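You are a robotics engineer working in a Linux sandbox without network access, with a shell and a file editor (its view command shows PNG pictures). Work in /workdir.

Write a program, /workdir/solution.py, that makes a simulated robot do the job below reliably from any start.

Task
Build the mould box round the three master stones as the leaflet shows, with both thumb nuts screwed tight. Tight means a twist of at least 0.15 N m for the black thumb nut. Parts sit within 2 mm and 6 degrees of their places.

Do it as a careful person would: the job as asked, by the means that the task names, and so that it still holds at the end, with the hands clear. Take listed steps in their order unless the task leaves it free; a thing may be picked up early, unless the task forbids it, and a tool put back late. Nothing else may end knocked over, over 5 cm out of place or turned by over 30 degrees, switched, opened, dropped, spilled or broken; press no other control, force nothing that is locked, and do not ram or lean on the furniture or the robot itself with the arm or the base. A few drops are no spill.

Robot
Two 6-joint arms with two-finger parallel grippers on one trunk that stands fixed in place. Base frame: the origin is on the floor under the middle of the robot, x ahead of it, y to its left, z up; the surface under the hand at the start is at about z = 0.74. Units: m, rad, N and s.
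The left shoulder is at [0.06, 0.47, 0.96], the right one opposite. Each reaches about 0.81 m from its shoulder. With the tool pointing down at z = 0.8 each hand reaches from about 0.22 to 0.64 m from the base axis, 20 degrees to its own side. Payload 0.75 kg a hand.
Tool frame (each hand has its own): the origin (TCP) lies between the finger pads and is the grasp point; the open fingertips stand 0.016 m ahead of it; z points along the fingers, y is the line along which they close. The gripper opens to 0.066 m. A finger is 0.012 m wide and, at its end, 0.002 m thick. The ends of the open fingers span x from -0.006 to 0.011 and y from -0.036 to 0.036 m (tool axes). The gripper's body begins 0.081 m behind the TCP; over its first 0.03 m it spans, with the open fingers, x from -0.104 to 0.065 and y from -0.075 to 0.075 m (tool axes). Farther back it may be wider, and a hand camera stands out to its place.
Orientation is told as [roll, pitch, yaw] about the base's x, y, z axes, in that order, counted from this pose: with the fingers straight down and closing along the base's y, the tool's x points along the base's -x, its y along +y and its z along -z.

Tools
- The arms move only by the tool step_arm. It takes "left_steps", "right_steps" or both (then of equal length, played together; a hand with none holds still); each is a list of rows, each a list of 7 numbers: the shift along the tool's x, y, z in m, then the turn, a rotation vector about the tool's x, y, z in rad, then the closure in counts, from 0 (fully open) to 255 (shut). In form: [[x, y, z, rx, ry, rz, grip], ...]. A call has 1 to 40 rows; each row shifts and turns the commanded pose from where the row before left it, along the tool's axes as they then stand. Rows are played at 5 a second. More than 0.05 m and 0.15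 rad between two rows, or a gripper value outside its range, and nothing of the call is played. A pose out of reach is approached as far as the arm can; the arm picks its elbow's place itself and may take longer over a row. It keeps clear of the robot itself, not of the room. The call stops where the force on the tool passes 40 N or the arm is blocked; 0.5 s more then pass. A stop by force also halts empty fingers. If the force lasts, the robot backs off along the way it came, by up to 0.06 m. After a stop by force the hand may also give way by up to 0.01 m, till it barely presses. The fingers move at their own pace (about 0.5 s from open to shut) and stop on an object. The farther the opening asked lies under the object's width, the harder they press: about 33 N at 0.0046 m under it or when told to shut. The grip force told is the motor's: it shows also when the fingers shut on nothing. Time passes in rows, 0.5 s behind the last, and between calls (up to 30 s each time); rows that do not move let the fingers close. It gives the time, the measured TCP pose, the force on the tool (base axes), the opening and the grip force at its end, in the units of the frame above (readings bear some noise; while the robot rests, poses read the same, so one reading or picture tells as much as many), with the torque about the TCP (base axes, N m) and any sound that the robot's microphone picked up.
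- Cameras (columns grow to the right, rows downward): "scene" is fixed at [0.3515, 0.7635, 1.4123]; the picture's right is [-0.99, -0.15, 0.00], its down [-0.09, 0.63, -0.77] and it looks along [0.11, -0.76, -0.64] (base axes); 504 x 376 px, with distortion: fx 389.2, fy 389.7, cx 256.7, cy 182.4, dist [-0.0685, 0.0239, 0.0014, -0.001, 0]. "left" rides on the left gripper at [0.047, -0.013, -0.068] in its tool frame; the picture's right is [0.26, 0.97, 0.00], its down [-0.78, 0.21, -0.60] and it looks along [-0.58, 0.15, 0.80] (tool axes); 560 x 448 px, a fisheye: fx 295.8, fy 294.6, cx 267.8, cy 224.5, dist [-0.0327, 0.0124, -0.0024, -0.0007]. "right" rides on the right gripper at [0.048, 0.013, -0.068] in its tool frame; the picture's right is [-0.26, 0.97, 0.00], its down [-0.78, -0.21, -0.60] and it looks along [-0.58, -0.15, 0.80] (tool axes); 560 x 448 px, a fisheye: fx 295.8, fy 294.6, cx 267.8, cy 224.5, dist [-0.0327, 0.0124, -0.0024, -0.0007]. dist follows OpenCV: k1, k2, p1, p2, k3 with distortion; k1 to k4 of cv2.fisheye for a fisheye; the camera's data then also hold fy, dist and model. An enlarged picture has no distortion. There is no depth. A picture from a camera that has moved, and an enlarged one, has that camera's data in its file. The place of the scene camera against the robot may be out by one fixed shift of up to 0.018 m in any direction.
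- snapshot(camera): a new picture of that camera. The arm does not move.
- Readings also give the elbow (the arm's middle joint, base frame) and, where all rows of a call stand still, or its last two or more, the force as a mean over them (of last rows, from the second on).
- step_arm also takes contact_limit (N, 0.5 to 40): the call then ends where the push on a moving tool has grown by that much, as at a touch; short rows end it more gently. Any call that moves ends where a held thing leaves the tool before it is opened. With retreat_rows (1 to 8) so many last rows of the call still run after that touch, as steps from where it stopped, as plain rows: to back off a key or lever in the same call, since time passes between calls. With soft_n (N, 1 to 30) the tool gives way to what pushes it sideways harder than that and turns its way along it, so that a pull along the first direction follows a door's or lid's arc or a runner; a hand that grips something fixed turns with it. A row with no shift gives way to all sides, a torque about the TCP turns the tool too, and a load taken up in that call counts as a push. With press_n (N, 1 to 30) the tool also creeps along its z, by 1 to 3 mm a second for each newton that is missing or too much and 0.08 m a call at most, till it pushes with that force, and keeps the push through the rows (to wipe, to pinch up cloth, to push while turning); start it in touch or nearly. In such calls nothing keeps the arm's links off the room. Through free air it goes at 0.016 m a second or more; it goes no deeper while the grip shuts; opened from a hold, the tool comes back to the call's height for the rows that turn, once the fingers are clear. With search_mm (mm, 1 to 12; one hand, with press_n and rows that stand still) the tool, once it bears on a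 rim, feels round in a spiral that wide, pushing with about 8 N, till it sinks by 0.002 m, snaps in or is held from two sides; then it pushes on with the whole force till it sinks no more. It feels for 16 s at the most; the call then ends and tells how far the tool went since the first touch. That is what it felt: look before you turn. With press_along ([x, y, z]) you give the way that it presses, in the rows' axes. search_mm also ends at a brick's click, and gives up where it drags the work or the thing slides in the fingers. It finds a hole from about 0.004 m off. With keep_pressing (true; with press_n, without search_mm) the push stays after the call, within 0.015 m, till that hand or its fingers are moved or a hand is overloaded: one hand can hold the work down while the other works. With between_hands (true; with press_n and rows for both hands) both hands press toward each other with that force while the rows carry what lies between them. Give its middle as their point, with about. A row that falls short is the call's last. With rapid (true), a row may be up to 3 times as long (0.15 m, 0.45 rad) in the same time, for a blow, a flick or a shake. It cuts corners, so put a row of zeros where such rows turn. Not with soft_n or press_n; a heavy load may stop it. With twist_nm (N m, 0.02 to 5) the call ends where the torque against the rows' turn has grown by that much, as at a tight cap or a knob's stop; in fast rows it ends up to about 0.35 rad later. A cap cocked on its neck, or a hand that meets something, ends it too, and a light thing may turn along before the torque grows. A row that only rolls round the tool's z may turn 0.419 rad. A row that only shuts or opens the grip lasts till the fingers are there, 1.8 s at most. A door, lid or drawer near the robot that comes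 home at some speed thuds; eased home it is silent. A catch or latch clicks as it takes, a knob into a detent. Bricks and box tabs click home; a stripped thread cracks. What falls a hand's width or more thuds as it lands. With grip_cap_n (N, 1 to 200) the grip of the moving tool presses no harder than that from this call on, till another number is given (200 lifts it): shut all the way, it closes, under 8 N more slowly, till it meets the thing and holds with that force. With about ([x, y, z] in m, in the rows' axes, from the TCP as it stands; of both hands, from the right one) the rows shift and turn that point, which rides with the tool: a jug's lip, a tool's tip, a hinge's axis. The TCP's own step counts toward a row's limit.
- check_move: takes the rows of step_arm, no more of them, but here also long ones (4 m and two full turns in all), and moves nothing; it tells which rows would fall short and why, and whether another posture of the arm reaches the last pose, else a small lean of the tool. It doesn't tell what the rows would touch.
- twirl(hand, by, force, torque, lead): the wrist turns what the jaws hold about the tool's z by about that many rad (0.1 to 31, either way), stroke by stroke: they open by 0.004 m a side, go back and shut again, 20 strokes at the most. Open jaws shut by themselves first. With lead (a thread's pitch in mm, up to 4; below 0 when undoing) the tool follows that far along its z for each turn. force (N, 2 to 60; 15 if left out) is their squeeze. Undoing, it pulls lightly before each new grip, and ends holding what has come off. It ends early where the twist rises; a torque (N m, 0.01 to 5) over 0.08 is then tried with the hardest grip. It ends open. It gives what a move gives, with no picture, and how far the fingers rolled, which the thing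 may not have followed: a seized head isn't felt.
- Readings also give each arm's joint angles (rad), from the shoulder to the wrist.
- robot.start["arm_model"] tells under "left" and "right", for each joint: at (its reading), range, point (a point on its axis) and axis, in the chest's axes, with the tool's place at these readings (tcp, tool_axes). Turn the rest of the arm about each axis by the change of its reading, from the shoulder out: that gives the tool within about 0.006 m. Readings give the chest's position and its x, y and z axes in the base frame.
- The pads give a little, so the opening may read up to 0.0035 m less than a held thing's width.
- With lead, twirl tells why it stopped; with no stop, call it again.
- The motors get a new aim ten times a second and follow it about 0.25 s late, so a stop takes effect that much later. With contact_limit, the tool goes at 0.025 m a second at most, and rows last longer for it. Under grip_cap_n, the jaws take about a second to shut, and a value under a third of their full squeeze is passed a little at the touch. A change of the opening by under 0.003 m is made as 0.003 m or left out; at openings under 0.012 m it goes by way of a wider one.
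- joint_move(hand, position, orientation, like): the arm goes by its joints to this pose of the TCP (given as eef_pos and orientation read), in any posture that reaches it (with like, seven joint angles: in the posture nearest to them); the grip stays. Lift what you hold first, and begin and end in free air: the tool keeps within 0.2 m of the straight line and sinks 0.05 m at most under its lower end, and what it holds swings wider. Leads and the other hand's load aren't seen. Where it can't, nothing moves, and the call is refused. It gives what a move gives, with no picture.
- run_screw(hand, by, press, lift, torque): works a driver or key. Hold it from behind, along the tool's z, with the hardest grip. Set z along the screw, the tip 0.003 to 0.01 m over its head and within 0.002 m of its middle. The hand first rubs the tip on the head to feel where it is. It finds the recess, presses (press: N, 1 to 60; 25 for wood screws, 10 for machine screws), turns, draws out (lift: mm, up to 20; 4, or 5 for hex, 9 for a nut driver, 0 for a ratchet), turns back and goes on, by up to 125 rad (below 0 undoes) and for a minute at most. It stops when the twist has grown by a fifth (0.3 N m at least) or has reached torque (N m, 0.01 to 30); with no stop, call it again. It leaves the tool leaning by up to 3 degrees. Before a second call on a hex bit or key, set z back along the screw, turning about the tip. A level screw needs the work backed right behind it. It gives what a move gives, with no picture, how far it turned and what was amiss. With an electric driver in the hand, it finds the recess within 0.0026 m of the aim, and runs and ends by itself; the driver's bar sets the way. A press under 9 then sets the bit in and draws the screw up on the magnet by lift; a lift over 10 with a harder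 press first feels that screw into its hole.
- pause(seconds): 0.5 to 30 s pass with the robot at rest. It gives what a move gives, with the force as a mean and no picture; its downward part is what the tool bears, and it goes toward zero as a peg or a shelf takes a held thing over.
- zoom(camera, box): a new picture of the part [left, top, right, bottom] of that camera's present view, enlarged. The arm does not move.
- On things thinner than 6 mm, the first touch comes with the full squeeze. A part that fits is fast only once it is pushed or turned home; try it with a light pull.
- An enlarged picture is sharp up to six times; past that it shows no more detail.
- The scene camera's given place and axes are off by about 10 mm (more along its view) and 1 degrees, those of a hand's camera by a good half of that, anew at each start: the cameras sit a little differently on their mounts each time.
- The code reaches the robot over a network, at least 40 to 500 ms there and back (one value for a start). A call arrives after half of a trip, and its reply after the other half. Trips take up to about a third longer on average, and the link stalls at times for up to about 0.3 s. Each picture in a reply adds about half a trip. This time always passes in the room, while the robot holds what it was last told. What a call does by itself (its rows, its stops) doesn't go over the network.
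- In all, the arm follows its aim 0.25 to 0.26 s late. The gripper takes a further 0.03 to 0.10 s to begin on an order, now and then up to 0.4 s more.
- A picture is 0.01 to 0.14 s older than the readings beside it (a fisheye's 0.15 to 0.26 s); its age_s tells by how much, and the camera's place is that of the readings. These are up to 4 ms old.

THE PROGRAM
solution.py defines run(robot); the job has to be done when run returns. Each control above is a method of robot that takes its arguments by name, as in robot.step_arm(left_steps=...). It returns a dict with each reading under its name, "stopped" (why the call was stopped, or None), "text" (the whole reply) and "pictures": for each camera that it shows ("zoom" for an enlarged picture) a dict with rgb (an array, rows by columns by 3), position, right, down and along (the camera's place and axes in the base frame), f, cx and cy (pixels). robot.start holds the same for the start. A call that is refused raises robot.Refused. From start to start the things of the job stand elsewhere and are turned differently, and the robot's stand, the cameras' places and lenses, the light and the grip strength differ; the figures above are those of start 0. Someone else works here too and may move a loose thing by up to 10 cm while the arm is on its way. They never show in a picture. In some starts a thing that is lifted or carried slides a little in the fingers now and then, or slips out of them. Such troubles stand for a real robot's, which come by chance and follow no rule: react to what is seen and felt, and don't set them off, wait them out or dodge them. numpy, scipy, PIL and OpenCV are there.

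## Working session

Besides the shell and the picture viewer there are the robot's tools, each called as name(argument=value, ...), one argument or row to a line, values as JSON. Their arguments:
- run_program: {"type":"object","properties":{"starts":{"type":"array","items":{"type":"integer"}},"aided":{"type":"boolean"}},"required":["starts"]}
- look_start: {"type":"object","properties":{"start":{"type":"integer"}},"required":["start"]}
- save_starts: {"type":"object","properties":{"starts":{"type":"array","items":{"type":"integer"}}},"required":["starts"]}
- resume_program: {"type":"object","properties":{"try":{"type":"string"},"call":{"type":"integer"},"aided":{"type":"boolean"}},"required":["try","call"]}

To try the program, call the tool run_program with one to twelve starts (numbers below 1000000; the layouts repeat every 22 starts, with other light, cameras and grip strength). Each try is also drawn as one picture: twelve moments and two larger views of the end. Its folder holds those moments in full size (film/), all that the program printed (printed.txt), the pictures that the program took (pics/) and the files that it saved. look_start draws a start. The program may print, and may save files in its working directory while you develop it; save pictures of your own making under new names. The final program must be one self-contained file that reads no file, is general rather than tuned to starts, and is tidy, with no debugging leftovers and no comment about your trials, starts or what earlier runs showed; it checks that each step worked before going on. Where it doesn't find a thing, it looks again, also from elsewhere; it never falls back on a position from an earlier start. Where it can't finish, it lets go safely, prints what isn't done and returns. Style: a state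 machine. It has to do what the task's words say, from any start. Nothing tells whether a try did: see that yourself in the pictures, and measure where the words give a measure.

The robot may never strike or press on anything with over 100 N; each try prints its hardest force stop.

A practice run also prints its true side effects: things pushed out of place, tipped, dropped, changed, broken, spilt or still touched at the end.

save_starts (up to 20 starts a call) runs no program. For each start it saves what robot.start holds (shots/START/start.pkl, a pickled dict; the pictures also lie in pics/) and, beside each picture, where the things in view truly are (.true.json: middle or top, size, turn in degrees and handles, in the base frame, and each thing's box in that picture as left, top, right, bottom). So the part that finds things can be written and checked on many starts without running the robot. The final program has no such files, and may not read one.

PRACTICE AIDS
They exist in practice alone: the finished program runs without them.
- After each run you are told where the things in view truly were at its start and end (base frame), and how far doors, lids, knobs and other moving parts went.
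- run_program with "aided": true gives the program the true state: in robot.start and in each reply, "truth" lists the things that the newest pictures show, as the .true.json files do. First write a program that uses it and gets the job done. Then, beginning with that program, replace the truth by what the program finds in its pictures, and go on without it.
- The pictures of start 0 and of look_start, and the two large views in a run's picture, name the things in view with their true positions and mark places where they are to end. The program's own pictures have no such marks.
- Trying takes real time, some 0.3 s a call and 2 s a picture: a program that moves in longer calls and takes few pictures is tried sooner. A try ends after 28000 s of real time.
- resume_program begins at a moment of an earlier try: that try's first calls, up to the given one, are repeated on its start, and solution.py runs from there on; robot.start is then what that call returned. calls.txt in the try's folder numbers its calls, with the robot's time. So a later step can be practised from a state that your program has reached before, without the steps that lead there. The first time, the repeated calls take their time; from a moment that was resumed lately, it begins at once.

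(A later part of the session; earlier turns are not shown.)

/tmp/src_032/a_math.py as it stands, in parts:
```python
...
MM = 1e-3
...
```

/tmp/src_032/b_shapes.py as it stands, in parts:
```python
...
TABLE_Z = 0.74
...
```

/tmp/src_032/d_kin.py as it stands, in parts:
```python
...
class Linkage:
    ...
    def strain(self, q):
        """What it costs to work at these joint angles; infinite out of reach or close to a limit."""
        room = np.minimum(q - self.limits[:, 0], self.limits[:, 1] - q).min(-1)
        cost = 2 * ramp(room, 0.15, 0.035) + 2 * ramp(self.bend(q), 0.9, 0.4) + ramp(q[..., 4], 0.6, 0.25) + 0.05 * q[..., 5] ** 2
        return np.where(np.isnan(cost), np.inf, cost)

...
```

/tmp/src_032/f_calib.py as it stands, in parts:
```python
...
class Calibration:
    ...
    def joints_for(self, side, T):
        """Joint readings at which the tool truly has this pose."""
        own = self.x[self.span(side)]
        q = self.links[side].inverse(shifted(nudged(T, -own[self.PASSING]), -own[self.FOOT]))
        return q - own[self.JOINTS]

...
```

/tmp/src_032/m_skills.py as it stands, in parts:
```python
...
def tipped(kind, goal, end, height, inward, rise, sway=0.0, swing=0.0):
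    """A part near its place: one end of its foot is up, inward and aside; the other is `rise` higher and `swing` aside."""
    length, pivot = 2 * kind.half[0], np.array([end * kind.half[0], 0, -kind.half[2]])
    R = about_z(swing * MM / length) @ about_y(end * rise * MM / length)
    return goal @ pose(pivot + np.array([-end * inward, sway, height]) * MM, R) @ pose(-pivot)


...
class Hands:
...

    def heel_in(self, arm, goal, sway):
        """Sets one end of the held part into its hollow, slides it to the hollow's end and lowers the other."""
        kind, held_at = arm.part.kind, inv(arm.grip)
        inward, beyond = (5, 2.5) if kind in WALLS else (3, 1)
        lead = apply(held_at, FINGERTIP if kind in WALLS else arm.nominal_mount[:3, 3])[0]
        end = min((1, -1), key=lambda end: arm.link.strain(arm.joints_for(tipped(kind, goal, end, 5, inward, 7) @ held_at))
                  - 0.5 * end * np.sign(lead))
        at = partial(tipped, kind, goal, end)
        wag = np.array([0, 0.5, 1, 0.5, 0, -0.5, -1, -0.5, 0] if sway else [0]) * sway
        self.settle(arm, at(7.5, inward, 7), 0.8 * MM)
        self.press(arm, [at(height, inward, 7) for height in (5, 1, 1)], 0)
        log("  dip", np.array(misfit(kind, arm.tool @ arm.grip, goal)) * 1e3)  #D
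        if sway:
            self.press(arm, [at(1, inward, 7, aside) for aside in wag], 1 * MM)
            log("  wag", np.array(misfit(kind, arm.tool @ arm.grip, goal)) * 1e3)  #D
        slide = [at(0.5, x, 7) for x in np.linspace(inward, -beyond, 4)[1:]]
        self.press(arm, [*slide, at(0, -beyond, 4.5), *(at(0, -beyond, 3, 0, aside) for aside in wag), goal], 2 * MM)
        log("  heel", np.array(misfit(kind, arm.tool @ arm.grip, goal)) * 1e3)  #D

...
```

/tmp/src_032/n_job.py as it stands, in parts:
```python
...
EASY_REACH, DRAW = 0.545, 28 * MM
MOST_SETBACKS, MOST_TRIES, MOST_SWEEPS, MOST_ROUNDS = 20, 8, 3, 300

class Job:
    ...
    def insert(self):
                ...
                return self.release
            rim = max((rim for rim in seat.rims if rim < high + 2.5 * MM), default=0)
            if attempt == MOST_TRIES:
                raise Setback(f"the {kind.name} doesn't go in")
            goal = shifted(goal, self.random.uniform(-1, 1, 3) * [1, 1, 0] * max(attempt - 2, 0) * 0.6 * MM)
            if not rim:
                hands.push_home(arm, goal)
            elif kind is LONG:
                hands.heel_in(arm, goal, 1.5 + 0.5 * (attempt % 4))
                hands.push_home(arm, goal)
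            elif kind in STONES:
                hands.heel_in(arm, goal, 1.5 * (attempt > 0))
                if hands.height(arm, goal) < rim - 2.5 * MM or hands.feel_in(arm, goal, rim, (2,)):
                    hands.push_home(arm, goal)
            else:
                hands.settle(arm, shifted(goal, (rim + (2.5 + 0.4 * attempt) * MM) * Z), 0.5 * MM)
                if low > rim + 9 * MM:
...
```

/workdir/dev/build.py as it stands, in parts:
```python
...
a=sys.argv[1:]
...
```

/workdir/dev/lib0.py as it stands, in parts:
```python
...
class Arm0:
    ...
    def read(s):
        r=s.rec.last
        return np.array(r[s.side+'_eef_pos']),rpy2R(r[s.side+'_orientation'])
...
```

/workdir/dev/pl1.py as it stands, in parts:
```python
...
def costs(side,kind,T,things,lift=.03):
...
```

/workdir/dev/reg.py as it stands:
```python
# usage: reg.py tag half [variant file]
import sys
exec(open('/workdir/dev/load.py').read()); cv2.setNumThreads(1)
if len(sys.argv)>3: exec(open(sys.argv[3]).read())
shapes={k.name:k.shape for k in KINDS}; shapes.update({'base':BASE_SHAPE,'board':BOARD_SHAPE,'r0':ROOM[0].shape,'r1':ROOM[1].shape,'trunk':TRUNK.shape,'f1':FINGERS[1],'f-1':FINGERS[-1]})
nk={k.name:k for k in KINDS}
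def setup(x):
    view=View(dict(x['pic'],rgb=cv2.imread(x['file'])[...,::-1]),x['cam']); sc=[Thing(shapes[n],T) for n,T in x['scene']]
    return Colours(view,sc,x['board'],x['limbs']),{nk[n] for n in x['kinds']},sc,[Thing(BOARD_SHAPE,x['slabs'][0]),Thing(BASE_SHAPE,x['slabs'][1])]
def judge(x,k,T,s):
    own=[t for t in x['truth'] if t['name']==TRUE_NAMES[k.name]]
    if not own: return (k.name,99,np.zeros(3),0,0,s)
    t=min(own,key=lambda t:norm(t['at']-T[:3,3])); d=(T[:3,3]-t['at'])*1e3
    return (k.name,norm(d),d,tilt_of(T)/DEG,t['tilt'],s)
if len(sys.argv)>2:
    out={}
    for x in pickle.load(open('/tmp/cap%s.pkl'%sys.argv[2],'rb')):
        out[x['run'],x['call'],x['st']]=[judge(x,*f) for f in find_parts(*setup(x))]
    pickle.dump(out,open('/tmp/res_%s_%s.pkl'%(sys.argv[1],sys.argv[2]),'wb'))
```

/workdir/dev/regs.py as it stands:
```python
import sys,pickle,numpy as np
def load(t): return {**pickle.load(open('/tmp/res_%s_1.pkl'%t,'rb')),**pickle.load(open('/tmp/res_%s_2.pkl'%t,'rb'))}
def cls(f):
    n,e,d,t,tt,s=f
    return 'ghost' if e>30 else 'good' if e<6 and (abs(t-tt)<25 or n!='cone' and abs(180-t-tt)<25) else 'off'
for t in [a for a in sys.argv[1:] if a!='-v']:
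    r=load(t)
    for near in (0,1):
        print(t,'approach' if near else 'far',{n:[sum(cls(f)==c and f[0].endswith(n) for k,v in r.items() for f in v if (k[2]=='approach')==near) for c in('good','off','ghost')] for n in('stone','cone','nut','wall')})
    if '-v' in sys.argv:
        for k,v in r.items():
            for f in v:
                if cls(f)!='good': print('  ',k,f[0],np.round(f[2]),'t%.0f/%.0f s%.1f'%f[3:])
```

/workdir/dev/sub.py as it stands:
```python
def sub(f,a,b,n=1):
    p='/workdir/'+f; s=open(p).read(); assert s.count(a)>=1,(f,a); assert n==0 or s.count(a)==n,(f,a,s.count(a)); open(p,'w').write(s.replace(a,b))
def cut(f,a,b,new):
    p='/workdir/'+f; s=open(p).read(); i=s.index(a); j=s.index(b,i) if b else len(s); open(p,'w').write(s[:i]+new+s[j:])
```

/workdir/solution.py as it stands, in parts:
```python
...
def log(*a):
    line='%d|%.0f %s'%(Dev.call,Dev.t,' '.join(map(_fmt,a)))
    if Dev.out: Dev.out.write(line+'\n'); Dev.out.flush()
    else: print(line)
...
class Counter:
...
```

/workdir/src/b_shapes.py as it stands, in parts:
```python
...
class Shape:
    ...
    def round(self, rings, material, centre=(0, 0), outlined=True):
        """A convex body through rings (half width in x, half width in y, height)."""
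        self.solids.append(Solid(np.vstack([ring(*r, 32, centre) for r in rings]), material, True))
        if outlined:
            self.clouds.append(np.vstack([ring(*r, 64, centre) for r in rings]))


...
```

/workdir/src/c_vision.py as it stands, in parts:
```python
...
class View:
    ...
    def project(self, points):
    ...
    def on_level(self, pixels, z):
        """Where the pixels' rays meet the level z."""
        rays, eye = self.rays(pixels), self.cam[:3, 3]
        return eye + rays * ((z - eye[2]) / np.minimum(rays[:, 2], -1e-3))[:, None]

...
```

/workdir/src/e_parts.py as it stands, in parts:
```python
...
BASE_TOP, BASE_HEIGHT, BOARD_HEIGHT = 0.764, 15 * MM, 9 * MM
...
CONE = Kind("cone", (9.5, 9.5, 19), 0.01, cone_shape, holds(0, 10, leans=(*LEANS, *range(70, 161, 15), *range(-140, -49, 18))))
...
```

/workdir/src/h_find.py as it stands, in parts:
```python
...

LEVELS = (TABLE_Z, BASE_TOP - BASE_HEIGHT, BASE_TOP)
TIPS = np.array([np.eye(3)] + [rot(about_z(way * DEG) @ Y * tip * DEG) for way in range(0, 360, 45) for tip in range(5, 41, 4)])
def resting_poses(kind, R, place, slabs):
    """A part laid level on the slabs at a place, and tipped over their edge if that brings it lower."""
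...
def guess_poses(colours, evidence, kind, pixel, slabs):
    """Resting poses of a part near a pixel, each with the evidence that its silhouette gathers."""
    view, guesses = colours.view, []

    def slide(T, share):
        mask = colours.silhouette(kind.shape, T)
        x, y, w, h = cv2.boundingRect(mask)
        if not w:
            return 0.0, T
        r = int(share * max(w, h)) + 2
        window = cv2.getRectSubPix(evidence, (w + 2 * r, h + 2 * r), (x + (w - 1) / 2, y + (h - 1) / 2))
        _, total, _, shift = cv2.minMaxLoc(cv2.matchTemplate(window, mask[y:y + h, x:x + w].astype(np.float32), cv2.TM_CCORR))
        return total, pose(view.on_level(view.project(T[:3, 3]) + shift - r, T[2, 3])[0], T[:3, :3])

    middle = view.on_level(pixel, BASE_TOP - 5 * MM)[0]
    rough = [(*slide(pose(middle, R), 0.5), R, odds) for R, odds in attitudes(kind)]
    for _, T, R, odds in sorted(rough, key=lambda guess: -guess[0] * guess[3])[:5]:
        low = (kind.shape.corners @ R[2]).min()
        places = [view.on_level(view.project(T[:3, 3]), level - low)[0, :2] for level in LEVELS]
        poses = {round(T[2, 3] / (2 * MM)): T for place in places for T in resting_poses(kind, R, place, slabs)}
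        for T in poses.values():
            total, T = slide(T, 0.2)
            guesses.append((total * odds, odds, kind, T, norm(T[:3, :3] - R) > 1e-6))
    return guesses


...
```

```bash
cd /workdir; export OMP_NUM_THREADS=1 OPENBLAS_NUM_THREADS=1; python - <<'E'
exec(open('/workdir/dev/sub.py').read())
sub('src/h_find.py','''        low = (kind.shape.corners @ R[2]).min()
        places = [view.on_level(view.project(T[:3, 3]), level - low)[0, :2] for level in LEVELS]
        poses = {round(T[2, 3] / (2 * MM)): T for place in places for T in resting_poses(kind, R, place, slabs)}
        for T in poses.values():
''','''        poses = resting_poses(kind, R, T[:2, 3], slabs)
        for height in LEVELS + kind.half[2] if kind is CONE and abs(R[2, 2]) > 0.9 else ():
            other = resting_poses(kind, R, view.on_level(view.project(T[:3, 3]), height)[0, :2], slabs)[0]
            if abs(other[2, 3] - height) < MM < abs(poses[0][2, 3] - height):
                poses.append(other)
        for T in poses:
''')
sub('src/h_find.py','LEVELS = (TABLE_Z, BASE_TOP - BASE_HEIGHT, BASE_TOP)','LEVELS = np.array([TABLE_Z, BASE_TOP - BASE_HEIGHT, BASE_TOP])')
sub('src/h_find.py','''    """Resting poses of a part near a pixel, each with the evidence that its silhouette gathers."""''','''    """Resting poses of a part near a pixel, each with the evidence that its silhouette gathers.

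    A standing cone looks much the same on a slab and behind its edge, so it is tried on each level.
    """''')
E
python dev/reg.py m2 1 & python dev/reg.py m2 2; wait; python dev/regs.py -v m2
```

```text
m2 far {'stone': [114, 1, 4], 'cone': [131, 4, 1], 'nut': [88, 2, 0], 'wall': [0, 0, 0]}
m2 approach {'stone': [53, 0, 2], 'cone': [52, 1, 0], 'nut': [34, 0, 0], 'wall': [0, 0, 0]}
   ('032_start44', 60, 'approach') small stone [ 26. 105.  -2.] t0/0 s0.7
   ('032_start48', 35, 'survey') round stone [ 157. -191.   -4.] t19/0 s0.6
   ('032_start50', 16, 'survey') cone [ 4. 17. -1.] t77/80 s0.8
   ('032_start51', 16, 'survey') thumb nut [-0.  1.  2.] t0/37 s3.0
   ('032_start51', 142, 'approach') cone [ 6.  1. -0.] t0/0 s5.6
   ('032_start55', 13, 'survey') small stone [-148.  180.    1.] t0/18 s0.8
   ('032_start62', 82, 'search') cone [ 54.  61. -20.] t79/0 s1.4
   ('032_start53', 16, 'survey') thumb nut [-7. -0.  7.] t90/0 s0.9
   ('032_start53', 63, 'approach') small stone [  13. -243.   -1.] t0/0 s0.2
   ('032_start54', 16, 'survey') cone [ 9. 15. -9.] t0/0 s4.6
   ('032_start54', 61, 'search') cone [ -2. -12. -12.] t79/0 s0.5
   ('032_start57', 16, 'survey') small stone [  68. -140.    2.] t0/16 s0.7
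   ('032_start57', 16, 'survey') cone [ 7. 17. -7.] t93/0 s3.1
   ('032_start60', 13, 'survey') small stone [-0. -6. -2.] t0/0 s1.5
   ('032_start60', 16, 'survey') small stone [ 39. -88.  -0.] t0/0 s0.5
```

```bash
cd /workdir; python - <<'E'
exec(open('/workdir/dev/sub.py').read())
sub('src/m_skills.py','def heel_in(self, arm, goal, sway):','def heel_in(self, arm, goal, sway, other_end=False):')
sub('src/m_skills.py','''        end = min((1, -1), key=lambda end: arm.link.strain(arm.joints_for(tipped(kind, goal, end, 5, inward, 7) @ held_at))
                  - 0.5 * end * np.sign(lead))
        at = partial(tipped, kind, goal, end)
''','''        costs = {end: arm.link.strain(arm.joints_for(tipped(kind, goal, end, 5, inward, 7) @ held_at))
                 - 0.5 * end * np.sign(lead) for end in (1, -1)}
        easier, harder = sorted(costs, key=costs.get)
        at = partial(tipped, kind, goal, harder if other_end and np.isfinite(costs[harder]) else easier)
''')
sub('src/n_job.py','hands.heel_in(arm, goal, 1.5 + 0.5 * (attempt % 4))','hands.heel_in(arm, goal, 1.5 + 0.5 * (attempt % 4), other_end=attempt in (2, 4, 6))')
sub('src/n_job.py','MOST_SWEEPS, MOST_ROUNDS = 20, 8, 3, 300','MOST_SWEEPS, MOST_ROUNDS = 20, 8, 8, 300')
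E
cat dev/build.py; sed -n 30,200p src/a_math.py; cat src/d_kin.py src/f_calib.py
```

```text
import sys,glob,re
# usage: build.py [--final] [--resume RUN CALL] [extra files]  -> solution.py
a=sys.argv[1:]
parts=sorted(glob.glob('/workdir/src/[a-z]_*.py'))
txt=''.join(open(f).read().rstrip('\n')+'\n\n' for f in parts)
if '--final' in a:
    txt=''.join(l for l in txt.splitlines(True) if not l.rstrip().endswith('#D'))
    txt=re.sub(r'\n{4,}','\n\n\n',txt)
else:
    res=None
    if a[:1]==['--resume']:
        res=sorted(glob.glob('/workdir/runs/%s*/ck/%04d_*%s*'%(a[1],int(a[2].split('_')[0]),a[2].partition('_')[2])))[0]; a=a[3:]; print(res)
    txt+='RESUME=%r\n'%res+open('/workdir/dev/hooks.py').read()
    for f in a: txt+='\n'+open(f).read()
open('/workdir/solution.py','w').write(txt.rstrip('\n')+'\n')
compile(txt,'solution.py','exec')
    """Rotations that turn axis i toward axis j, for one angle or an array of them."""
    R = np.tile(np.eye(3), np.shape(angle) + (1, 1))
    R[..., i, i] = R[..., j, j] = np.cos(angle)
    R[..., j, i] = np.sin(angle)
    R[..., i, j] = -R[..., j, i]
    return R


about_x, about_y, about_z = (partial(about, i, j) for i, j in ((1, 2), (2, 0), (0, 1)))


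def pose(position=(0, 0, 0), rotation=None):
    T = np.eye(4)
    T[:3, 3] = position
    if rotation is not None:
        T[:3, :3] = rotation
    return T


def inv(T):
    return pose(-T[:3, :3].T @ T[:3, 3], T[:3, :3].T)


def apply(T, points):
    return np.asarray(points) @ T[:3, :3].T + T[:3, 3]


def shifted(T, shift):
    return pose(shift) @ T


def nudged(T, twist):
    """T shifted by twist[:3] and turned about its own origin by twist[3:], in outer axes."""
    moved = shifted(T, twist[:3])
    moved[..., :3, :3] = rot(twist[3:]) @ T[..., :3, :3]
    return moved


def between(A, B):
    """The twist for which nudged(A, twist) is B."""
    return np.r_[B[:3, 3] - A[:3, 3], rotvec(B[:3, :3] @ A[:3, :3].T)]


def unit(v):
    return v / (np.linalg.norm(v, axis=-1, keepdims=True) + 1e-12)


def norm(v):
    return float(np.linalg.norm(v))


def skew(v):
    return np.array([[0, -v[2], v[1]], [v[2], 0, -v[0]], [-v[1], v[0], 0.0]])


def lever(arm):
    """Carries a twist about one point over to a point that lies `arm` farther."""
    M = np.eye(6)
    M[:3, 3:] = -skew(arm)
    return M


def spread(shift, turn):
    """Covariance of a twist from standard deviations in mm and degrees."""
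    return np.diag(np.r_[np.broadcast_to(shift, 3) * MM, np.broadcast_to(turn, 3) * DEG] ** 2)


def turned(cov, R):
    M = np.kron(np.eye(2), R)
    return M @ cov @ M.T


def heading(v):
    return float(np.arctan2(v[1], v[0]))


def wrap(angle, period=2 * np.pi):
    return (angle + period / 2) % period - period / 2


def tilt_of(T):
    return float(np.arccos(np.clip(T[2, 2], -1, 1)))


def orthonormal(M):
    U, _, V = np.linalg.svd(M)
    return U @ V



def ramp(value, easy, limit):
    """A cost that grows from 0 at `easy` to 1 at `limit`, and is infinite beyond."""
    share = np.maximum((value - easy) / (limit - easy), 0)
    return np.where(share > 1, np.inf, share ** 2)

# ---------------------------------------------------------------- the arms' geometry

SIDES = ("left", "right")
USED_JOINTS = [0, 1, 3, 4, 5, 6]


class Linkage:
    """Waist, shoulder, elbow and a three-joint wrist; every angle counts about +z or +y when upright."""

    def __init__(self, start, side):
        model = start["arm_model"][side]
        points = np.array(model["point"], float)[USED_JOINTS]
        axes = np.array(model["axis"], float)[USED_JOINTS]
        self.signs = np.array([1.0, 1, 1, 1, 1, 1])
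        self.signs[[0, 3, 5]] = np.sign(axes[0, 2])
        self.limits = np.sort(np.array(model["range"], float)[USED_JOINTS] * self.signs[:, None], axis=1)
        self.shoulder = points[1] + np.round(start["chest position"], 3)
        at = np.array(model["at"], float)[USED_JOINTS] * self.signs
        self.upper = (about_z(at[0]) @ about_y(at[1])).T @ (points[2] - points[1]) * [1, 0, 1]
        self.forearm = norm(points[4] - points[2])
        self.hand = norm(np.array(model["tcp"]) - points[4])

    def frames(self, q):
        """Tool pose, and a point on each joint's axis with that axis."""
        waist = about_z(q[0])
        fore = waist @ about_y(q[1] + q[2])
        rolled = fore @ about_z(q[3])
        R = rolled @ about_y(q[4]) @ about_z(q[5])
        elbow = self.shoulder + waist @ about_y(q[1]) @ self.upper
        wrist = elbow + fore[:, 2] * self.forearm
        points = np.array([self.shoulder, self.shoulder, elbow, wrist, wrist, wrist])
        axes = np.array([Z, waist[:, 1], waist[:, 1], fore[:, 2], rolled[:, 1], R[:, 2]])
        return pose(wrist + R[:, 2] * self.hand, R), points, axes

    def forward(self, q):
        return self.frames(q)[0]

    def jacobian(self, q):
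        T, points, axes = self.frames(q)
        return np.vstack([np.cross(axes, T[:3, 3] - points).T, axes.T])

    def inverse(self, T):
        """Joint angles, elbow up, for one pose or an array of them; NaN where the wrist can't get there."""
        reach = T[..., :3, 3] - T[..., :3, 2] * self.hand - self.shoulder
        upper, level = norm(self.upper), np.hypot(reach[..., 0], reach[..., 1])
        cosine = (level ** 2 + reach[..., 2] ** 2 - upper ** 2 - self.forearm ** 2) / (2 * upper * self.forearm)
        cosine = np.where(np.abs(cosine) < 1, cosine, np.nan)
        bend, crank = np.arccos(cosine), np.arctan2(self.upper[0], self.upper[2])
        lead = np.arctan2(self.forearm * np.sin(bend), upper + self.forearm * cosine)
        q0 = np.arctan2(reach[..., 1], reach[..., 0])
        q1 = np.arctan2(level, reach[..., 2]) - lead - crank
        q2 = bend + crank
        W = about_y(-q1 - q2) @ about_z(-q0) @ T[..., :3, :3]
        return np.stack([q0, q1, q2, np.arctan2(W[..., 1, 2], W[..., 0, 2]), np.arccos(np.clip(W[..., 2, 2], -1, 1)),
                         np.arctan2(W[..., 2, 1], -W[..., 2, 0])], -1)

    def bend(self, q):
        """How far the arm is from full stretch."""
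        return q[..., 2] - np.arctan2(self.upper[0], self.upper[2])

    def strain(self, q):
        """What it costs to work at these joint angles; infinite out of reach or close to a limit."""
        room = np.minimum(q - self.limits[:, 0], self.limits[:, 1] - q).min(-1)
        cost = 2 * ramp(room, 0.15, 0.035) + 2 * ramp(self.bend(q), 0.9, 0.4) + ramp(q[..., 4], 0.6, 0.25) + 0.05 * q[..., 5] ** 2
        return np.where(np.isnan(cost), np.inf, cost)

    def weight_torque(self, q, load):
        """Rough torque of the arm's own weight and its load on each joint."""
        T, points, axes = self.frames(q)
        masses = [(1, 0.8, 0.3 * points[1] + 0.7 * points[2]), (2, 0.7, 0.35 * points[2] + 0.65 * points[4]),
                  (4, 0.8, T[:3, 3] - 0.12 * T[:3, 2]), (4, 2 * load, T[:3, 3])]
        torque = np.zeros(6)
        for last, mass, centre in masses:
            torque[:last + 1] += (axes * np.cross(centre - points, -9.81 * mass * Z)).sum(1)[:last + 1]
        return torque


def read_pose(reply, side):
    R = Rotation.from_euler("xyz", reply[side + "_orientation"]).as_matrix() @ TOOL_DOWN
    return pose(reply[side + "_eef_pos"], R)


# ---------------------------------------------------------------- where hands and cameras truly are


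class Calibration:
    """Kalman filter over the base's place and over what each arm's readings leave out.

    The state holds the base's x, y and yaw, and for each arm the offsets of its joints, the shift of its
    foot, the error of its camera's mount and an error of the tool's pose that fades as the arm moves on.
    """

    JOINTS, FOOT, MOUNT, PASSING, SIZE = slice(0, 6), slice(6, 9), slice(9, 15), slice(15, 21), 21
    PASSING_COV = spread(0.7, 0.15)

    def __init__(self, links):
        self.links = links
        arm = np.r_[np.array([20, 20, 20, 45, 40, 45]) * 1e-3, np.full(3, 3 * MM), np.array([4.5, 3, 6]) * MM,
                    np.full(3, 0.4 * DEG), np.sqrt(np.diag(self.PASSING_COV))]
        self.x = np.zeros(3 + 2 * self.SIZE)
        self.P = np.diag(np.r_[0.05, 0.05, 0.1, arm, arm] ** 2)

    def span(self, side, part=slice(0, SIZE)):
        first = 3 + self.SIZE * SIDES.index(side)
        return slice(first + part.start, first + part.stop)

    def base(self, x=None):
        x = self.x if x is None else x
        return pose([x[0], x[1], BASE_TOP], about_z(x[2]))

    def doubt_base(self, shift, turn):
        self.P[:3, :3] += np.diag([shift, shift, turn]) ** 2

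    def tool(self, side, q, read, x=None):
        """True tool pose for the joint angles and the pose that are read."""
        own = (self.x if x is None else x)[self.span(side)]
        link = self.links[side]
        T = link.forward(q + own[self.JOINTS]) @ inv(link.forward(q)) @ read
        return nudged(shifted(T, own[self.FOOT]), own[self.PASSING])

    def joints_for(self, side, T):
        """Joint readings at which the tool truly has this pose."""
        own = self.x[self.span(side)]
        q = self.links[side].inverse(shifted(nudged(T, -own[self.PASSING]), -own[self.FOOT]))
        return q - own[self.JOINTS]

    def mount(self, side, nominal, x=None):
        return nudged(nominal, (self.x if x is None else x)[self.span(side, self.MOUNT)])

    def moved(self, side, distance):
        """Lets the passing error fade after the tool has gone some distance."""
        keep, own = np.exp(-distance / 0.15), self.span(side, self.PASSING)
        self.x[own] *= keep
        self.P[own] *= keep
        self.P[:, own] *= keep
        self.P[own, own] += self.PASSING_COV * (1 - keep ** 2)

    def slopes(self, measure, side):
        """Derivatives of measure(state) by the states of the base and of one arm."""
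        H, here = np.zeros((6, len(self.x))), measure(self.x)
        for i in np.r_[0:3, self.span(side)]:
            H[:, i] = (measure(self.x + 1e-5 * (np.arange(len(self.x)) == i)) - here) / 1e-5
        return H

    def doubt(self, measure, side):
        H = self.slopes(measure, side)
        return H @ self.P @ H.T

    def update(self, miss, side, info):
        """Takes in that miss(state) should be zero, with this information."""
        prior = self.x
        for _ in range(3):
            H = self.slopes(miss, side)
            gain = self.P @ H.T @ np.linalg.solve(np.eye(6) + info @ H @ self.P @ H.T, info)
            last, self.x = self.x, prior - gain @ (miss(self.x) + H @ (prior - self.x))
            if np.abs(self.x - last).max() < 2e-3:
                break
        self.P = self.P - gain @ H @ self.P
        self.P = (self.P + self.P.T) / 2
```

```bash
cd /workdir; cat src/g_arm.py src/i_rig.py src/j_space.py
```

```text
# ---------------------------------------------------------------- moving an arm

ROW_SHIFT, ROW_TURN = 0.045, 0.14


class Arm:
    """One arm: what it last read, where it is told to be, the play of its joints and what it holds."""

    def __init__(self, start, side, link, calibration):
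        self.side, self.link, self.calibration = side, link, calibration
        self.sign = 1 if side == "left" else -1
        self.read = read_pose(start, side)
        self.take(start)
        self.aim, self.opening = self.read, FULL_OPENING
        self.nominal_mount = inv(self.read) @ View(start["pictures"][side]).told
        self.extra_sag, self.extra_drag, self.sag_doubt = np.zeros(6), np.zeros(6), np.full(6, 3e-3 ** 2)
        self.part = self.grip = None
        self.parked, self.finger_fits = False, 0

    def take(self, reply):
        self.width = reply[self.side + "_width"]
        self.torque = np.array(reply[self.side + "_ft_torque"])
        self.q = np.array(reply[self.side + "_joint angles"])[USED_JOINTS] * self.link.signs
        self.take_pose(read_pose(reply, self.side))

    def take_pose(self, read):
        change = between(self.read, read)
        self.calibration.moved(self.side, norm(change[:3]) + 0.1 * norm(change[3:]))
        self.read, fine = read, self.link.inverse(read)
        if np.abs(fine - self.q).max() < 0.03:
            self.q = fine

    @property
    def tool(self):
        return self.calibration.tool(self.side, self.q, self.read)

    def camera(self, x=None):
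        calibration = self.calibration
        return calibration.tool(self.side, self.q, self.read, x) @ calibration.mount(self.side, self.nominal_mount, x)

    def joints_for(self, T):
        return self.calibration.joints_for(self.side, T)

    def pose_at(self, q):
        return self.calibration.tool(self.side, q, self.link.forward(q))

    def play(self, q):
        """How far each joint sags from its command, and how far friction holds it back."""
        torque = self.link.weight_torque(q, self.part.kind.mass if self.part else 0)
        sag = np.array([0, 3.5, 4, 0.4, -1.3, 0]) + np.array([0, 2.7, 1, 10, 7, 0]) * torque
        drag = np.array([3, 12, 3.5, 3.7, 4.5, 2.7]) + np.array([0, 1.1, 1.2, 3, 7, 0]) * np.abs(torque)
        return sag * 1e-3 + self.extra_sag, np.maximum(drag * 1e-3 + self.extra_drag, 1e-3)

    def learn(self, start, goal, way):
        """Corrects sag and friction by where a free move came to rest."""
        miss = np.clip(self.q - goal, -0.012, 0.012)
        self.sag_doubt = np.minimum(self.sag_doubt + 0.6e-3 ** 2 + norm(goal - start) * 3e-3 ** 2, 3e-3 ** 2)
        gain = np.abs(way) * self.sag_doubt / (self.sag_doubt + 3e-3 ** 2)
        self.extra_sag = np.clip(self.extra_sag + gain * miss, -0.015, 0.015)
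        self.extra_drag = np.clip(self.extra_drag - 0.15 * way * miss, -0.008, 0.012)
        self.sag_doubt *= 1 - gain

    def command(self, q, way):
        """The pose to ask for, so that joints which move in the given ways come to rest at q."""
        sag, drag = self.play(q)
        return self.link.forward(q - sag + drag * way)

    def rows(self, T):
        """As many rows as it takes to get the commanded pose to T."""
        start, twist, rows = self.aim, between(self.aim, T), []
        count = int(max(norm(twist[:3]) / ROW_SHIFT, norm(twist[3:]) / ROW_TURN)) + 1
        for i in range(count):
            aim = nudged(start, twist * (i + 1) / count)
            step, self.aim = inv(self.aim) @ aim, aim
            rows.append([*step[:3, 3].tolist(), *rotvec(step[:3, :3]).tolist(), 255 * (1 - self.opening / FULL_OPENING)])
        return rows

    def rows_through(self, path):
        """Rows through the joint readings of a path, with the play taken up beforehand and let out after."""
        ways = np.clip(np.diff(np.vstack([self.q, path]), axis=0) / 0.0007, -1, 1)
        rows = self.rows(self.command(self.q, 0.8 * ways[0]))
        for q, way in zip(path, ways):
            rows += self.rows(self.command(q, way))
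        return rows + self.rows(self.aim) + self.rows(self.command(path[-1], 0)), ways[-1]

# ---------------------------------------------------------------- the robot as a whole


class Setback(Exception):
    """A step didn't work out, and the job has to be looked at afresh."""


class Stop(Setback):
    """The robot has ended a move by itself."""


class Rig:
    """Both arms and their cameras."""

    def __init__(self, robot):
        self.robot = robot
        links = {side: Linkage(robot.start, side) for side in SIDES}
        self.calibration = Calibration(links)
        self.arms = [Arm(robot.start, side, links[side], self.calibration) for side in SIDES]

    def other(self, arm):
        return self.arms[arm is self.arms[0]]

    def free_arms(self):
        return [arm for arm in self.arms if not arm.part]

    def take(self, reply):
        for arm in self.arms:
            arm.take(reply)
        return reply

    def play(self, arm, rows, **options):
        for first in range(0, len(rows), 40):
            reply = self.take(self.robot.step_arm(**{arm.side + "_steps": rows[first:first + 40]}, **options))
            if reply["stopped"]:
                log("STOPPED", reply["stopped"][:70])  #D
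                self.sync(arm)
                raise Stop(f"the {arm.side} arm was stopped")

    def follow(self, arm, path, free=True, **options):
        """Moves through joint readings; a free move also teaches the play of the joints."""
        if np.isnan(path).any():
            raise Setback(f"the {arm.side} arm can't reach there")
        start = arm.q
        rows, way = arm.rows_through(path)
        self.play(arm, rows, **options)
        if free:
            arm.learn(start, path[-1], way)

    def line(self, arm, *goals, free=True, pace=12 * MM):
        """Moves the tool in straight lines through poses."""
        tools, start = [], arm.tool
        for goal in goals:
            twist = between(start, goal)
            count = int(max(norm(twist[:3]) / pace, norm(twist[3:]) / 0.08)) + 1
            tools += [nudged(start, twist * (i + 1) / count) for i in range(count)]
            start = goal
        self.follow(arm, arm.joints_for(np.array(tools)), free)

    def set_fingers(self, arm, opening, **options):
        arm.opening = float(opening)
        self.play(arm, arm.rows(arm.aim) + arm.rows(arm.aim), **options)

    def sync(self, arm):
        """Makes the commanded pose known by a move by joints to where the arm stands."""
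        T = arm.command(arm.q, 0)
        angles = Rotation.from_matrix(T[:3, :3] @ TOOL_DOWN).as_euler("xyz")
        try:
            self.take(self.robot.joint_move(hand=arm.side, position=T[:3, 3].tolist(), orientation=angles.tolist()))
            arm.aim = T
        except self.robot.Refused as refusal:
            log("SYNC REFUSED", refusal)  #D
            if norm(between(arm.aim, T)[:3]) > 15 * MM:
                arm.aim = T

    def picture(self, arm, box=None):
        """The view of a hand's camera, or an enlarged part of it."""
        if box is None:
            view = View(self.robot.snapshot(camera=arm.side)["pictures"][arm.side])
        else:
            view = View(self.robot.zoom(camera=arm.side, box=[int(b) for b in box])["pictures"]["zoom"])
        arm.take_pose(view.told @ inv(arm.nominal_mount))
        view.cam = arm.camera()
        return view

    def correct(self, arm, view, things, hiders, seen_at, slack, least):
        """Corrects the calibration by where things show; seen_at(state) is where their frame would seem to be."""
        calibration, eye = self.calibration, view.cam[:3, 3]
        frame = seen_at(calibration.x)
        anchor = shifted(frame, eye - frame[:3, 3])
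        offset = inv(frame) @ anchor
        cov = calibration.doubt(lambda x: between(anchor, seen_at(x) @ offset), arm.side)
        fit = fit_edges(view, things, [], hiders, eye, cov * 1.5 + slack, spacing=4.0)
        fit.taken = fit.count >= 40 and fit.score > least
        if fit.taken:
            found = nudged(anchor, fit.twist)
            info = np.linalg.inv(np.linalg.inv(fit.info + np.eye(6)) + slack)
            calibration.update(lambda x: between(found, seen_at(x) @ offset), arm.side, info)
        view.cam = arm.camera()
        return fit

    def locate(self, arm, view, things, hiders):
        """Corrects the calibration by a picture of things that are one with the base."""
        view.cam = expected = arm.camera()
        return self.correct(arm, view, things, hiders, lambda x: expected @ inv(arm.camera(x)) @ self.calibration.base(x),
                            spread(0.1, 0.03), 0.35)

    def align_fingers(self, arm):
        """Corrects the camera's mount by the fingers' outlines; the dark tones are levelled to hide the edges within them."""
        view = self.picture(arm)
        view.rgb, expected = np.maximum(view.rgb, 0.3 * np.percentile(view.rgb, 90)), view.cam
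        fit = self.correct(arm, view, fingers(arm.tool, arm.width), [],
                           lambda x: expected @ inv(self.calibration.mount(arm.side, arm.nominal_mount, x)), spread(0.6, 0.25), 0.5)
        arm.finger_fits += fit.taken
        log("fingers", arm.side, fit)  #D

# ---------------------------------------------------------------- room to move


def finger_balls():
    """Balls (x, y, z, radius) that fill the finger on the +y side, its tip's pad on the plane y = 0."""
    profile = np.array([[-70, -21, 21, 5.5, 27], [-55, -27, 29, 5.5, 26], [-35, -21, 20, 5, 23],
                        [-20, -14, 18.6, 3.5, 16.5], [0, -6.6, 12.7, 1.5, 7.5], [16, -1.3, 8.5, 0, 2.4]])
    balls = []
    for z in (14.7, 11, 6, 0, -7, -15, -24, -34, -45, -56, -68):
        low, high, inner, outer = (np.interp(z, profile[:, 0], column) for column in profile[:, 1:].T)
        radius = (outer - inner) / 2
        balls += [(x, inner + radius, z, radius) for x in np.linspace(low + radius, high - radius, 3)]
    return np.array(balls) * MM


FINGER_BALLS = finger_balls()
BODY_BALLS = np.array([(x, y, -93, 18) for x in (-22, 4) for y in (-60, -36, -12, 12, 36, 60)]
                      + [(48, y, -86, 19) for y in (-14, 0, 14)] + [(25, 0, -105, 22)]
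                      + [(x, y, -117, 22) for x in (-55, -95) for y in (-20, 20)]
                      + [(0, 0, z, 40) for z in (-135, -165, -200)]) * MM


def hand_balls(opening):
    finger = FINGER_BALLS + [0, opening / 2, 0, 0]
    return np.vstack([finger, finger * [1, -1, 1, 1], BODY_BALLS])


def load_balls(kind, grip):
    """Small balls along the outside of a part that sits at `grip` in the tool's frame."""
    a, b, h = kind.half
    if kind in WALLS:
        points = np.vstack([polyline([[-a, 0, z], [a, 0, z]], pitch=10 * MM)[0] for z in (b - h, h - b)])
    else:
        points = np.vstack([ring(a - 3 * MM, b - 3 * MM, z, 12) for z in (3 * MM - h, h - 3 * MM)])
    return np.c_[apply(grip, points), np.full(len(points), 3 * MM)]


def carry(tools, balls):
    """The balls as they lie for each of the tool poses."""
    centres = balls[:, :3] @ np.swapaxes(tools[..., :3, :3], -1, -2) + tools[..., None, :3, 3]
    return np.concatenate([centres, np.broadcast_to(balls[:, 3:], centres.shape[:-1] + (1,))], -1)


def gaps(balls, things, far=0.02):
    """How far each ball is from the table and the things, up to `far`."""
    flat = balls.reshape(-1, 4)
    gap = np.minimum(flat[:, 2] - flat[:, 3] - TABLE_Z, far)
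    low, high = (flat[:, :3] + sign * (flat[:, 3:] + far) for sign in (-1, 1))
    for thing in things:
        corners = apply(thing.T, thing.shape.corners)
        near = np.flatnonzero(low[:, 2] < corners[:, 2].max())
        near = near[(low[near] < corners.max(0)).all(1) & (high[near] > corners.min(0)).all(1)]
        if len(near):
            local, radius = apply(inv(thing.T), flat[near, :3]), flat[near, 3]
            for solid in thing.shape.solids:
                close = np.flatnonzero((np.abs(local - solid.middle) - solid.half).max(1) < radius + far)
                gap[near[close]] = np.minimum(gap[near[close]], solid.distance(local[close]) - radius[close])
    return gap.reshape(balls.shape[:-1])


def limb_balls(link, q, opening):
    """Balls that fill a whole arm and its hand."""
    T, joints, _ = link.frames(q)
    bones = np.vstack([np.linspace(joints[1], joints[2], 5), np.linspace(joints[2], joints[4], 6)])
    return np.vstack([np.c_[bones, np.full(len(bones), 0.045)], carry(T, hand_balls(opening))])


def ball_gap(some, others):
    distance = np.linalg.norm(some[:, None, :3] - others[:, :3], axis=2)
    return float((distance - some[:, 3:] - others[:, 3]).min())
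```

```bash
cd /workdir; python - <<'E'
exec(open('/workdir/dev/sub.py').read())
sub('src/i_rig.py','''        except self.robot.Refused as refusal:
            log("SYNC REFUSED", refusal)  #D
''','''        except self.robot.Refused:
            log("SYNC REFUSED")  #D
''')
sub('src/a_math.py','''    return U @ V



def ramp''','''    return U @ V


def ramp''')
E
python dev/build.py --final; wc solution.py; python -m pyflakes solution.py 2>&1 | head; python -m pycodestyle --version 2>&1 | head -1
cat > dev/lint.py <<'E'
import ast,re,collections,builtins
s=open('/workdir/solution.py').read(); t=ast.parse(s)
words=collections.Counter(re.findall(r'[A-Za-z_][A-Za-z_0-9]*',s))
for n in ast.walk(t):
    if isinstance(n,(ast.FunctionDef,ast.ClassDef)) and words[n.name]<2: print('unused def',n.name)
    if isinstance(n,ast.FunctionDef):
        st={x.id for x in ast.walk(n) if isinstance(x,ast.Name) and isinstance(x.ctx,ast.Store)}|{a.arg for a in n.args.args}
        ld={x.id for x in ast.walk(n) if isinstance(x,ast.Name) and isinstance(x.ctx,ast.Load)}
        u=st-ld-{'_','self'}
        if u: print('unused local',n.name,u)
stored={x.id for x in ast.walk(t) if isinstance(x,ast.Name) and isinstance(x.ctx,ast.Store)}
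loaded={x.id for x in ast.walk(t) if isinstance(x,ast.Name) and isinstance(x.ctx,ast.Load)}
defs={n.name for n in ast.walk(t) if isinstance(n,(ast.FunctionDef,ast.ClassDef))}|{a.arg for n in ast.walk(t) if isinstance(n,ast.arguments) for a in n.args+[x for x in (n.vararg,n.kwarg) if x]}|{(a.asname or a.name) for n in ast.walk(t) if isinstance(n,(ast.Import,ast.ImportFrom)) for a in n.names}|{n.name for n in ast.walk(t) if isinstance(n,ast.ExceptHandler)}
print('unused names',stored-loaded-{'_'}); print('undefined',loaded-stored-defs-set(dir(builtins)))
sa={x.attr for x in ast.walk(t) if isinstance(x,ast.Attribute) and isinstance(x.ctx,ast.Store)}; la={x.attr for x in ast.walk(t) if isinstance(x,ast.Attribute) and isinstance(x.ctx,ast.Load)}
print('unused attrs',sa-la)
for i,l in enumerate(s.split('\n')):
    if len(l)>120: print(i+1,len(l),l)
E
python dev/lint.py
```

```text
  2374  14413 114373 solution.py
python3.13: No module named pyflakes
python3.13: No module named pycodestyle
unused def lever
unused def wrap
unused local fit_edges {'round_'}
unused local take_as_seated {'low'}
unused names {'PASSING_COV', 'round_', 'JOINTS', 'PASSING', 'FOOT', 'RECESS_DEPTH', 'GROOVE_DEPTH', 'MOUNT'}
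undefined {'pace'}
unused attrs {'edges', 'owner'}
130 125                   [0.05, -0.115, 0.2], [-0.1, 0.36, -0.27], [-0.8, -0.12, 0.21], [-0.9, -0.085, 0.16], [0, 0, 0], [0, 0, 0]])
563 130         cost = 2 * ramp(room, 0.15, 0.035) + 2 * ramp(self.bend(q), 0.9, 0.4) + ramp(q[..., 4], 0.6, 0.25) + 0.05 * q[..., 5] ** 2
680 127     return [(pose(place, roll @ about_y(-lean * DEG) @ TOOL_DOWN) @ pose(-FINGERTIP), cost + min(((lean - 10) / 45) ** 2, 1.2))
707 127 CONE = Kind("cone", (9.5, 9.5, 19), 0.01, cone_shape, holds(0, 10, leans=(*LEANS, *range(70, 161, 15), *range(-140, -49, 18))))
711 129 CROSS = Kind("cross wall", (75, 3, 22.5), 0.05, partial(wall_shape, GROOVE_X * np.array([-1, 1]), 7.6 * MM, 23.5 * MM, TEAL, -1),
762 123     shape.solids = [Solid(np.vstack([tip, waist]), FINGER), Solid(np.vstack([waist, neck]), UNKNOWN), Solid(root, UNKNOWN)]
929 121             rows.append([*step[:3, 3].tolist(), *rotvec(step[:3, :3]).tolist(), 255 * (1 - self.opening / FULL_OPENING)])
1007 130             near = widened(material <= TABLE if each <= TABLE else material == each, 7) | self.backdrop & (each in (TABLE, WHITE))
1010 127         self.evidence = {each: np.clip((unexplained - misfit) / 1.5, -1, 1) * ~self.hidden for each, misfit in misfits.items()}
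1051 128 TIPS = np.array([np.eye(3)] + [rot(about_z(way * DEG) @ Y * tip * DEG) for way in range(0, 360, 45) for tip in range(5, 41, 4)])
1091 126         _, total, _, shift = cv2.minMaxLoc(cv2.matchTemplate(window, mask[y:y + h, x:x + w].astype(np.float32), cv2.TM_CCORR))
1248 122         return self.correct(arm, view, things, hiders, lambda x: expected @ inv(arm.camera(x)) @ self.calibration.base(x),
1252 126         """Corrects the camera's mount by the fingers' outlines; the dark tones are levelled to hide the edges within them."""
1256 132                            lambda x: expected @ inv(self.calibration.mount(arm.side, arm.nominal_mount, x)), spread(0.6, 0.25), 0.5)
1347 121             [Seat(CONE, f"cone of the {name} stone", [0, y, 18.7 * MM], [13.3]) for name, (_, _, y) in RECESSES.items()],
1429 126             if seat.kind is part.kind and not self.occupant(seat) and tilt_of(alike(part.kind, part.T, self.base)) < 15 * DEG:
1528 122         for kind, T, sureness in find_parts(colours, {part.kind for part in loose}, scene, self.slabs()) if loose else ():
1552 121     return pose(position, about_z(heading(np.asarray(position) - arm.link.shoulder) + turn) @ about_y(-lean) @ TOOL_DOWN)
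1667 122     built = [Thing(seat.kind.shape, bench.seat_pose(seat)) for step in bench.steps for seat in step if seat.kind in WALLS]
1674 130             legs = [first_leg(bench, nut, start, spot, [], NUT.hold_costs + cost_then(spot.T)) for spot in free_spots(bench, NUT)]
1681 121 # Twists beyond that of a nut that runs freely, the turn for which it is sure to run freely, and one that it never needs.
1687 126     """A clockwise turn of a nut: the arm, the tool's poses in the frame of the nut's seat, and what repeating it has done."""
1699 134         return np.array([shifted(place @ tool, share * shift) for tool, share in zip(self.tools, np.linspace(0, 1, len(self.tools)))])
1711 129         """Whether the nut has withstood an ample twist on a second try, or the fingers have slipped round it again and again."""
1715 133         """Whether the nut should have been tight long since, or the base has crept so far that another stroke may suit it better."""
1820 123     """A part near its place: one end of its foot is up, inward and aside; the other is `rise` higher and `swing` aside."""
1879 134         tool = side_view(other, arm.part.kind, nudged(goal, between(goal, T) / 2), self.bench.things(), limbs[~np.isnan(limbs[:, 0])])
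1935 128             kept, slid = self.fit_grip(arm, views, arm.grip, KEPT_GRIP), self.fit_grip(arm, views, squared(arm.grip), SLID_GRIP)
1938 135             grip, score = self.fit_grip(arm, [self.located_view(self.witness)], squared(arm.grip), turned(HELD_WALL, arm.grip[:3, :3]))
1947 121         hiders = self.bench.things() + [thing for thing in self.bench.hand_things() if thing.shape is not arm.part.shape]
1948 127         T, score = refine(views, Thing(arm.part.shape, tool @ grip), hiders, apply(tool, FINGERTIP), turned(cov, tool[:3, :3]))
2002 126         """Slides what the fingers hold, and then aims beyond by as much as the soft arm has lagged; gives how far it came."""
2010 133         """Turns the gripped nut through poses, a few at a time, until the twist passes a limit; gives their count and the twists."""
2039 128 SURVEY = (((0, 0.05), 0.24, 20, -20), ((-0.12, 0.08), 0.24, 0, 40), ((-0.09, 0.33), 0.24, 0, -20), ((0.06, 0.37), 0.24, 20, 20))
2129 127         if self.setbacks >= MOST_SETBACKS or self.rounds > MOST_ROUNDS or any(part.tries > MOST_TRIES for part in bench.parts):
2149 135         """How far a base that stood at the arms' full stretch has yet to come nearer, and a cross wall's place midway between them."""
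2234 122         """Works the part into its seat, measuring afresh before each go and casting about more widely after each miss."""
2295 122         """Turns the nut on by a stroke, or until it resists; then it is wrenched in short strokes until it holds firm."""
2340 125                 near = [T for T in (leg.start, leg.goal) if T is not None and norm((T - arm.tool @ arm.grip)[:2, 3]) < 0.015]
```

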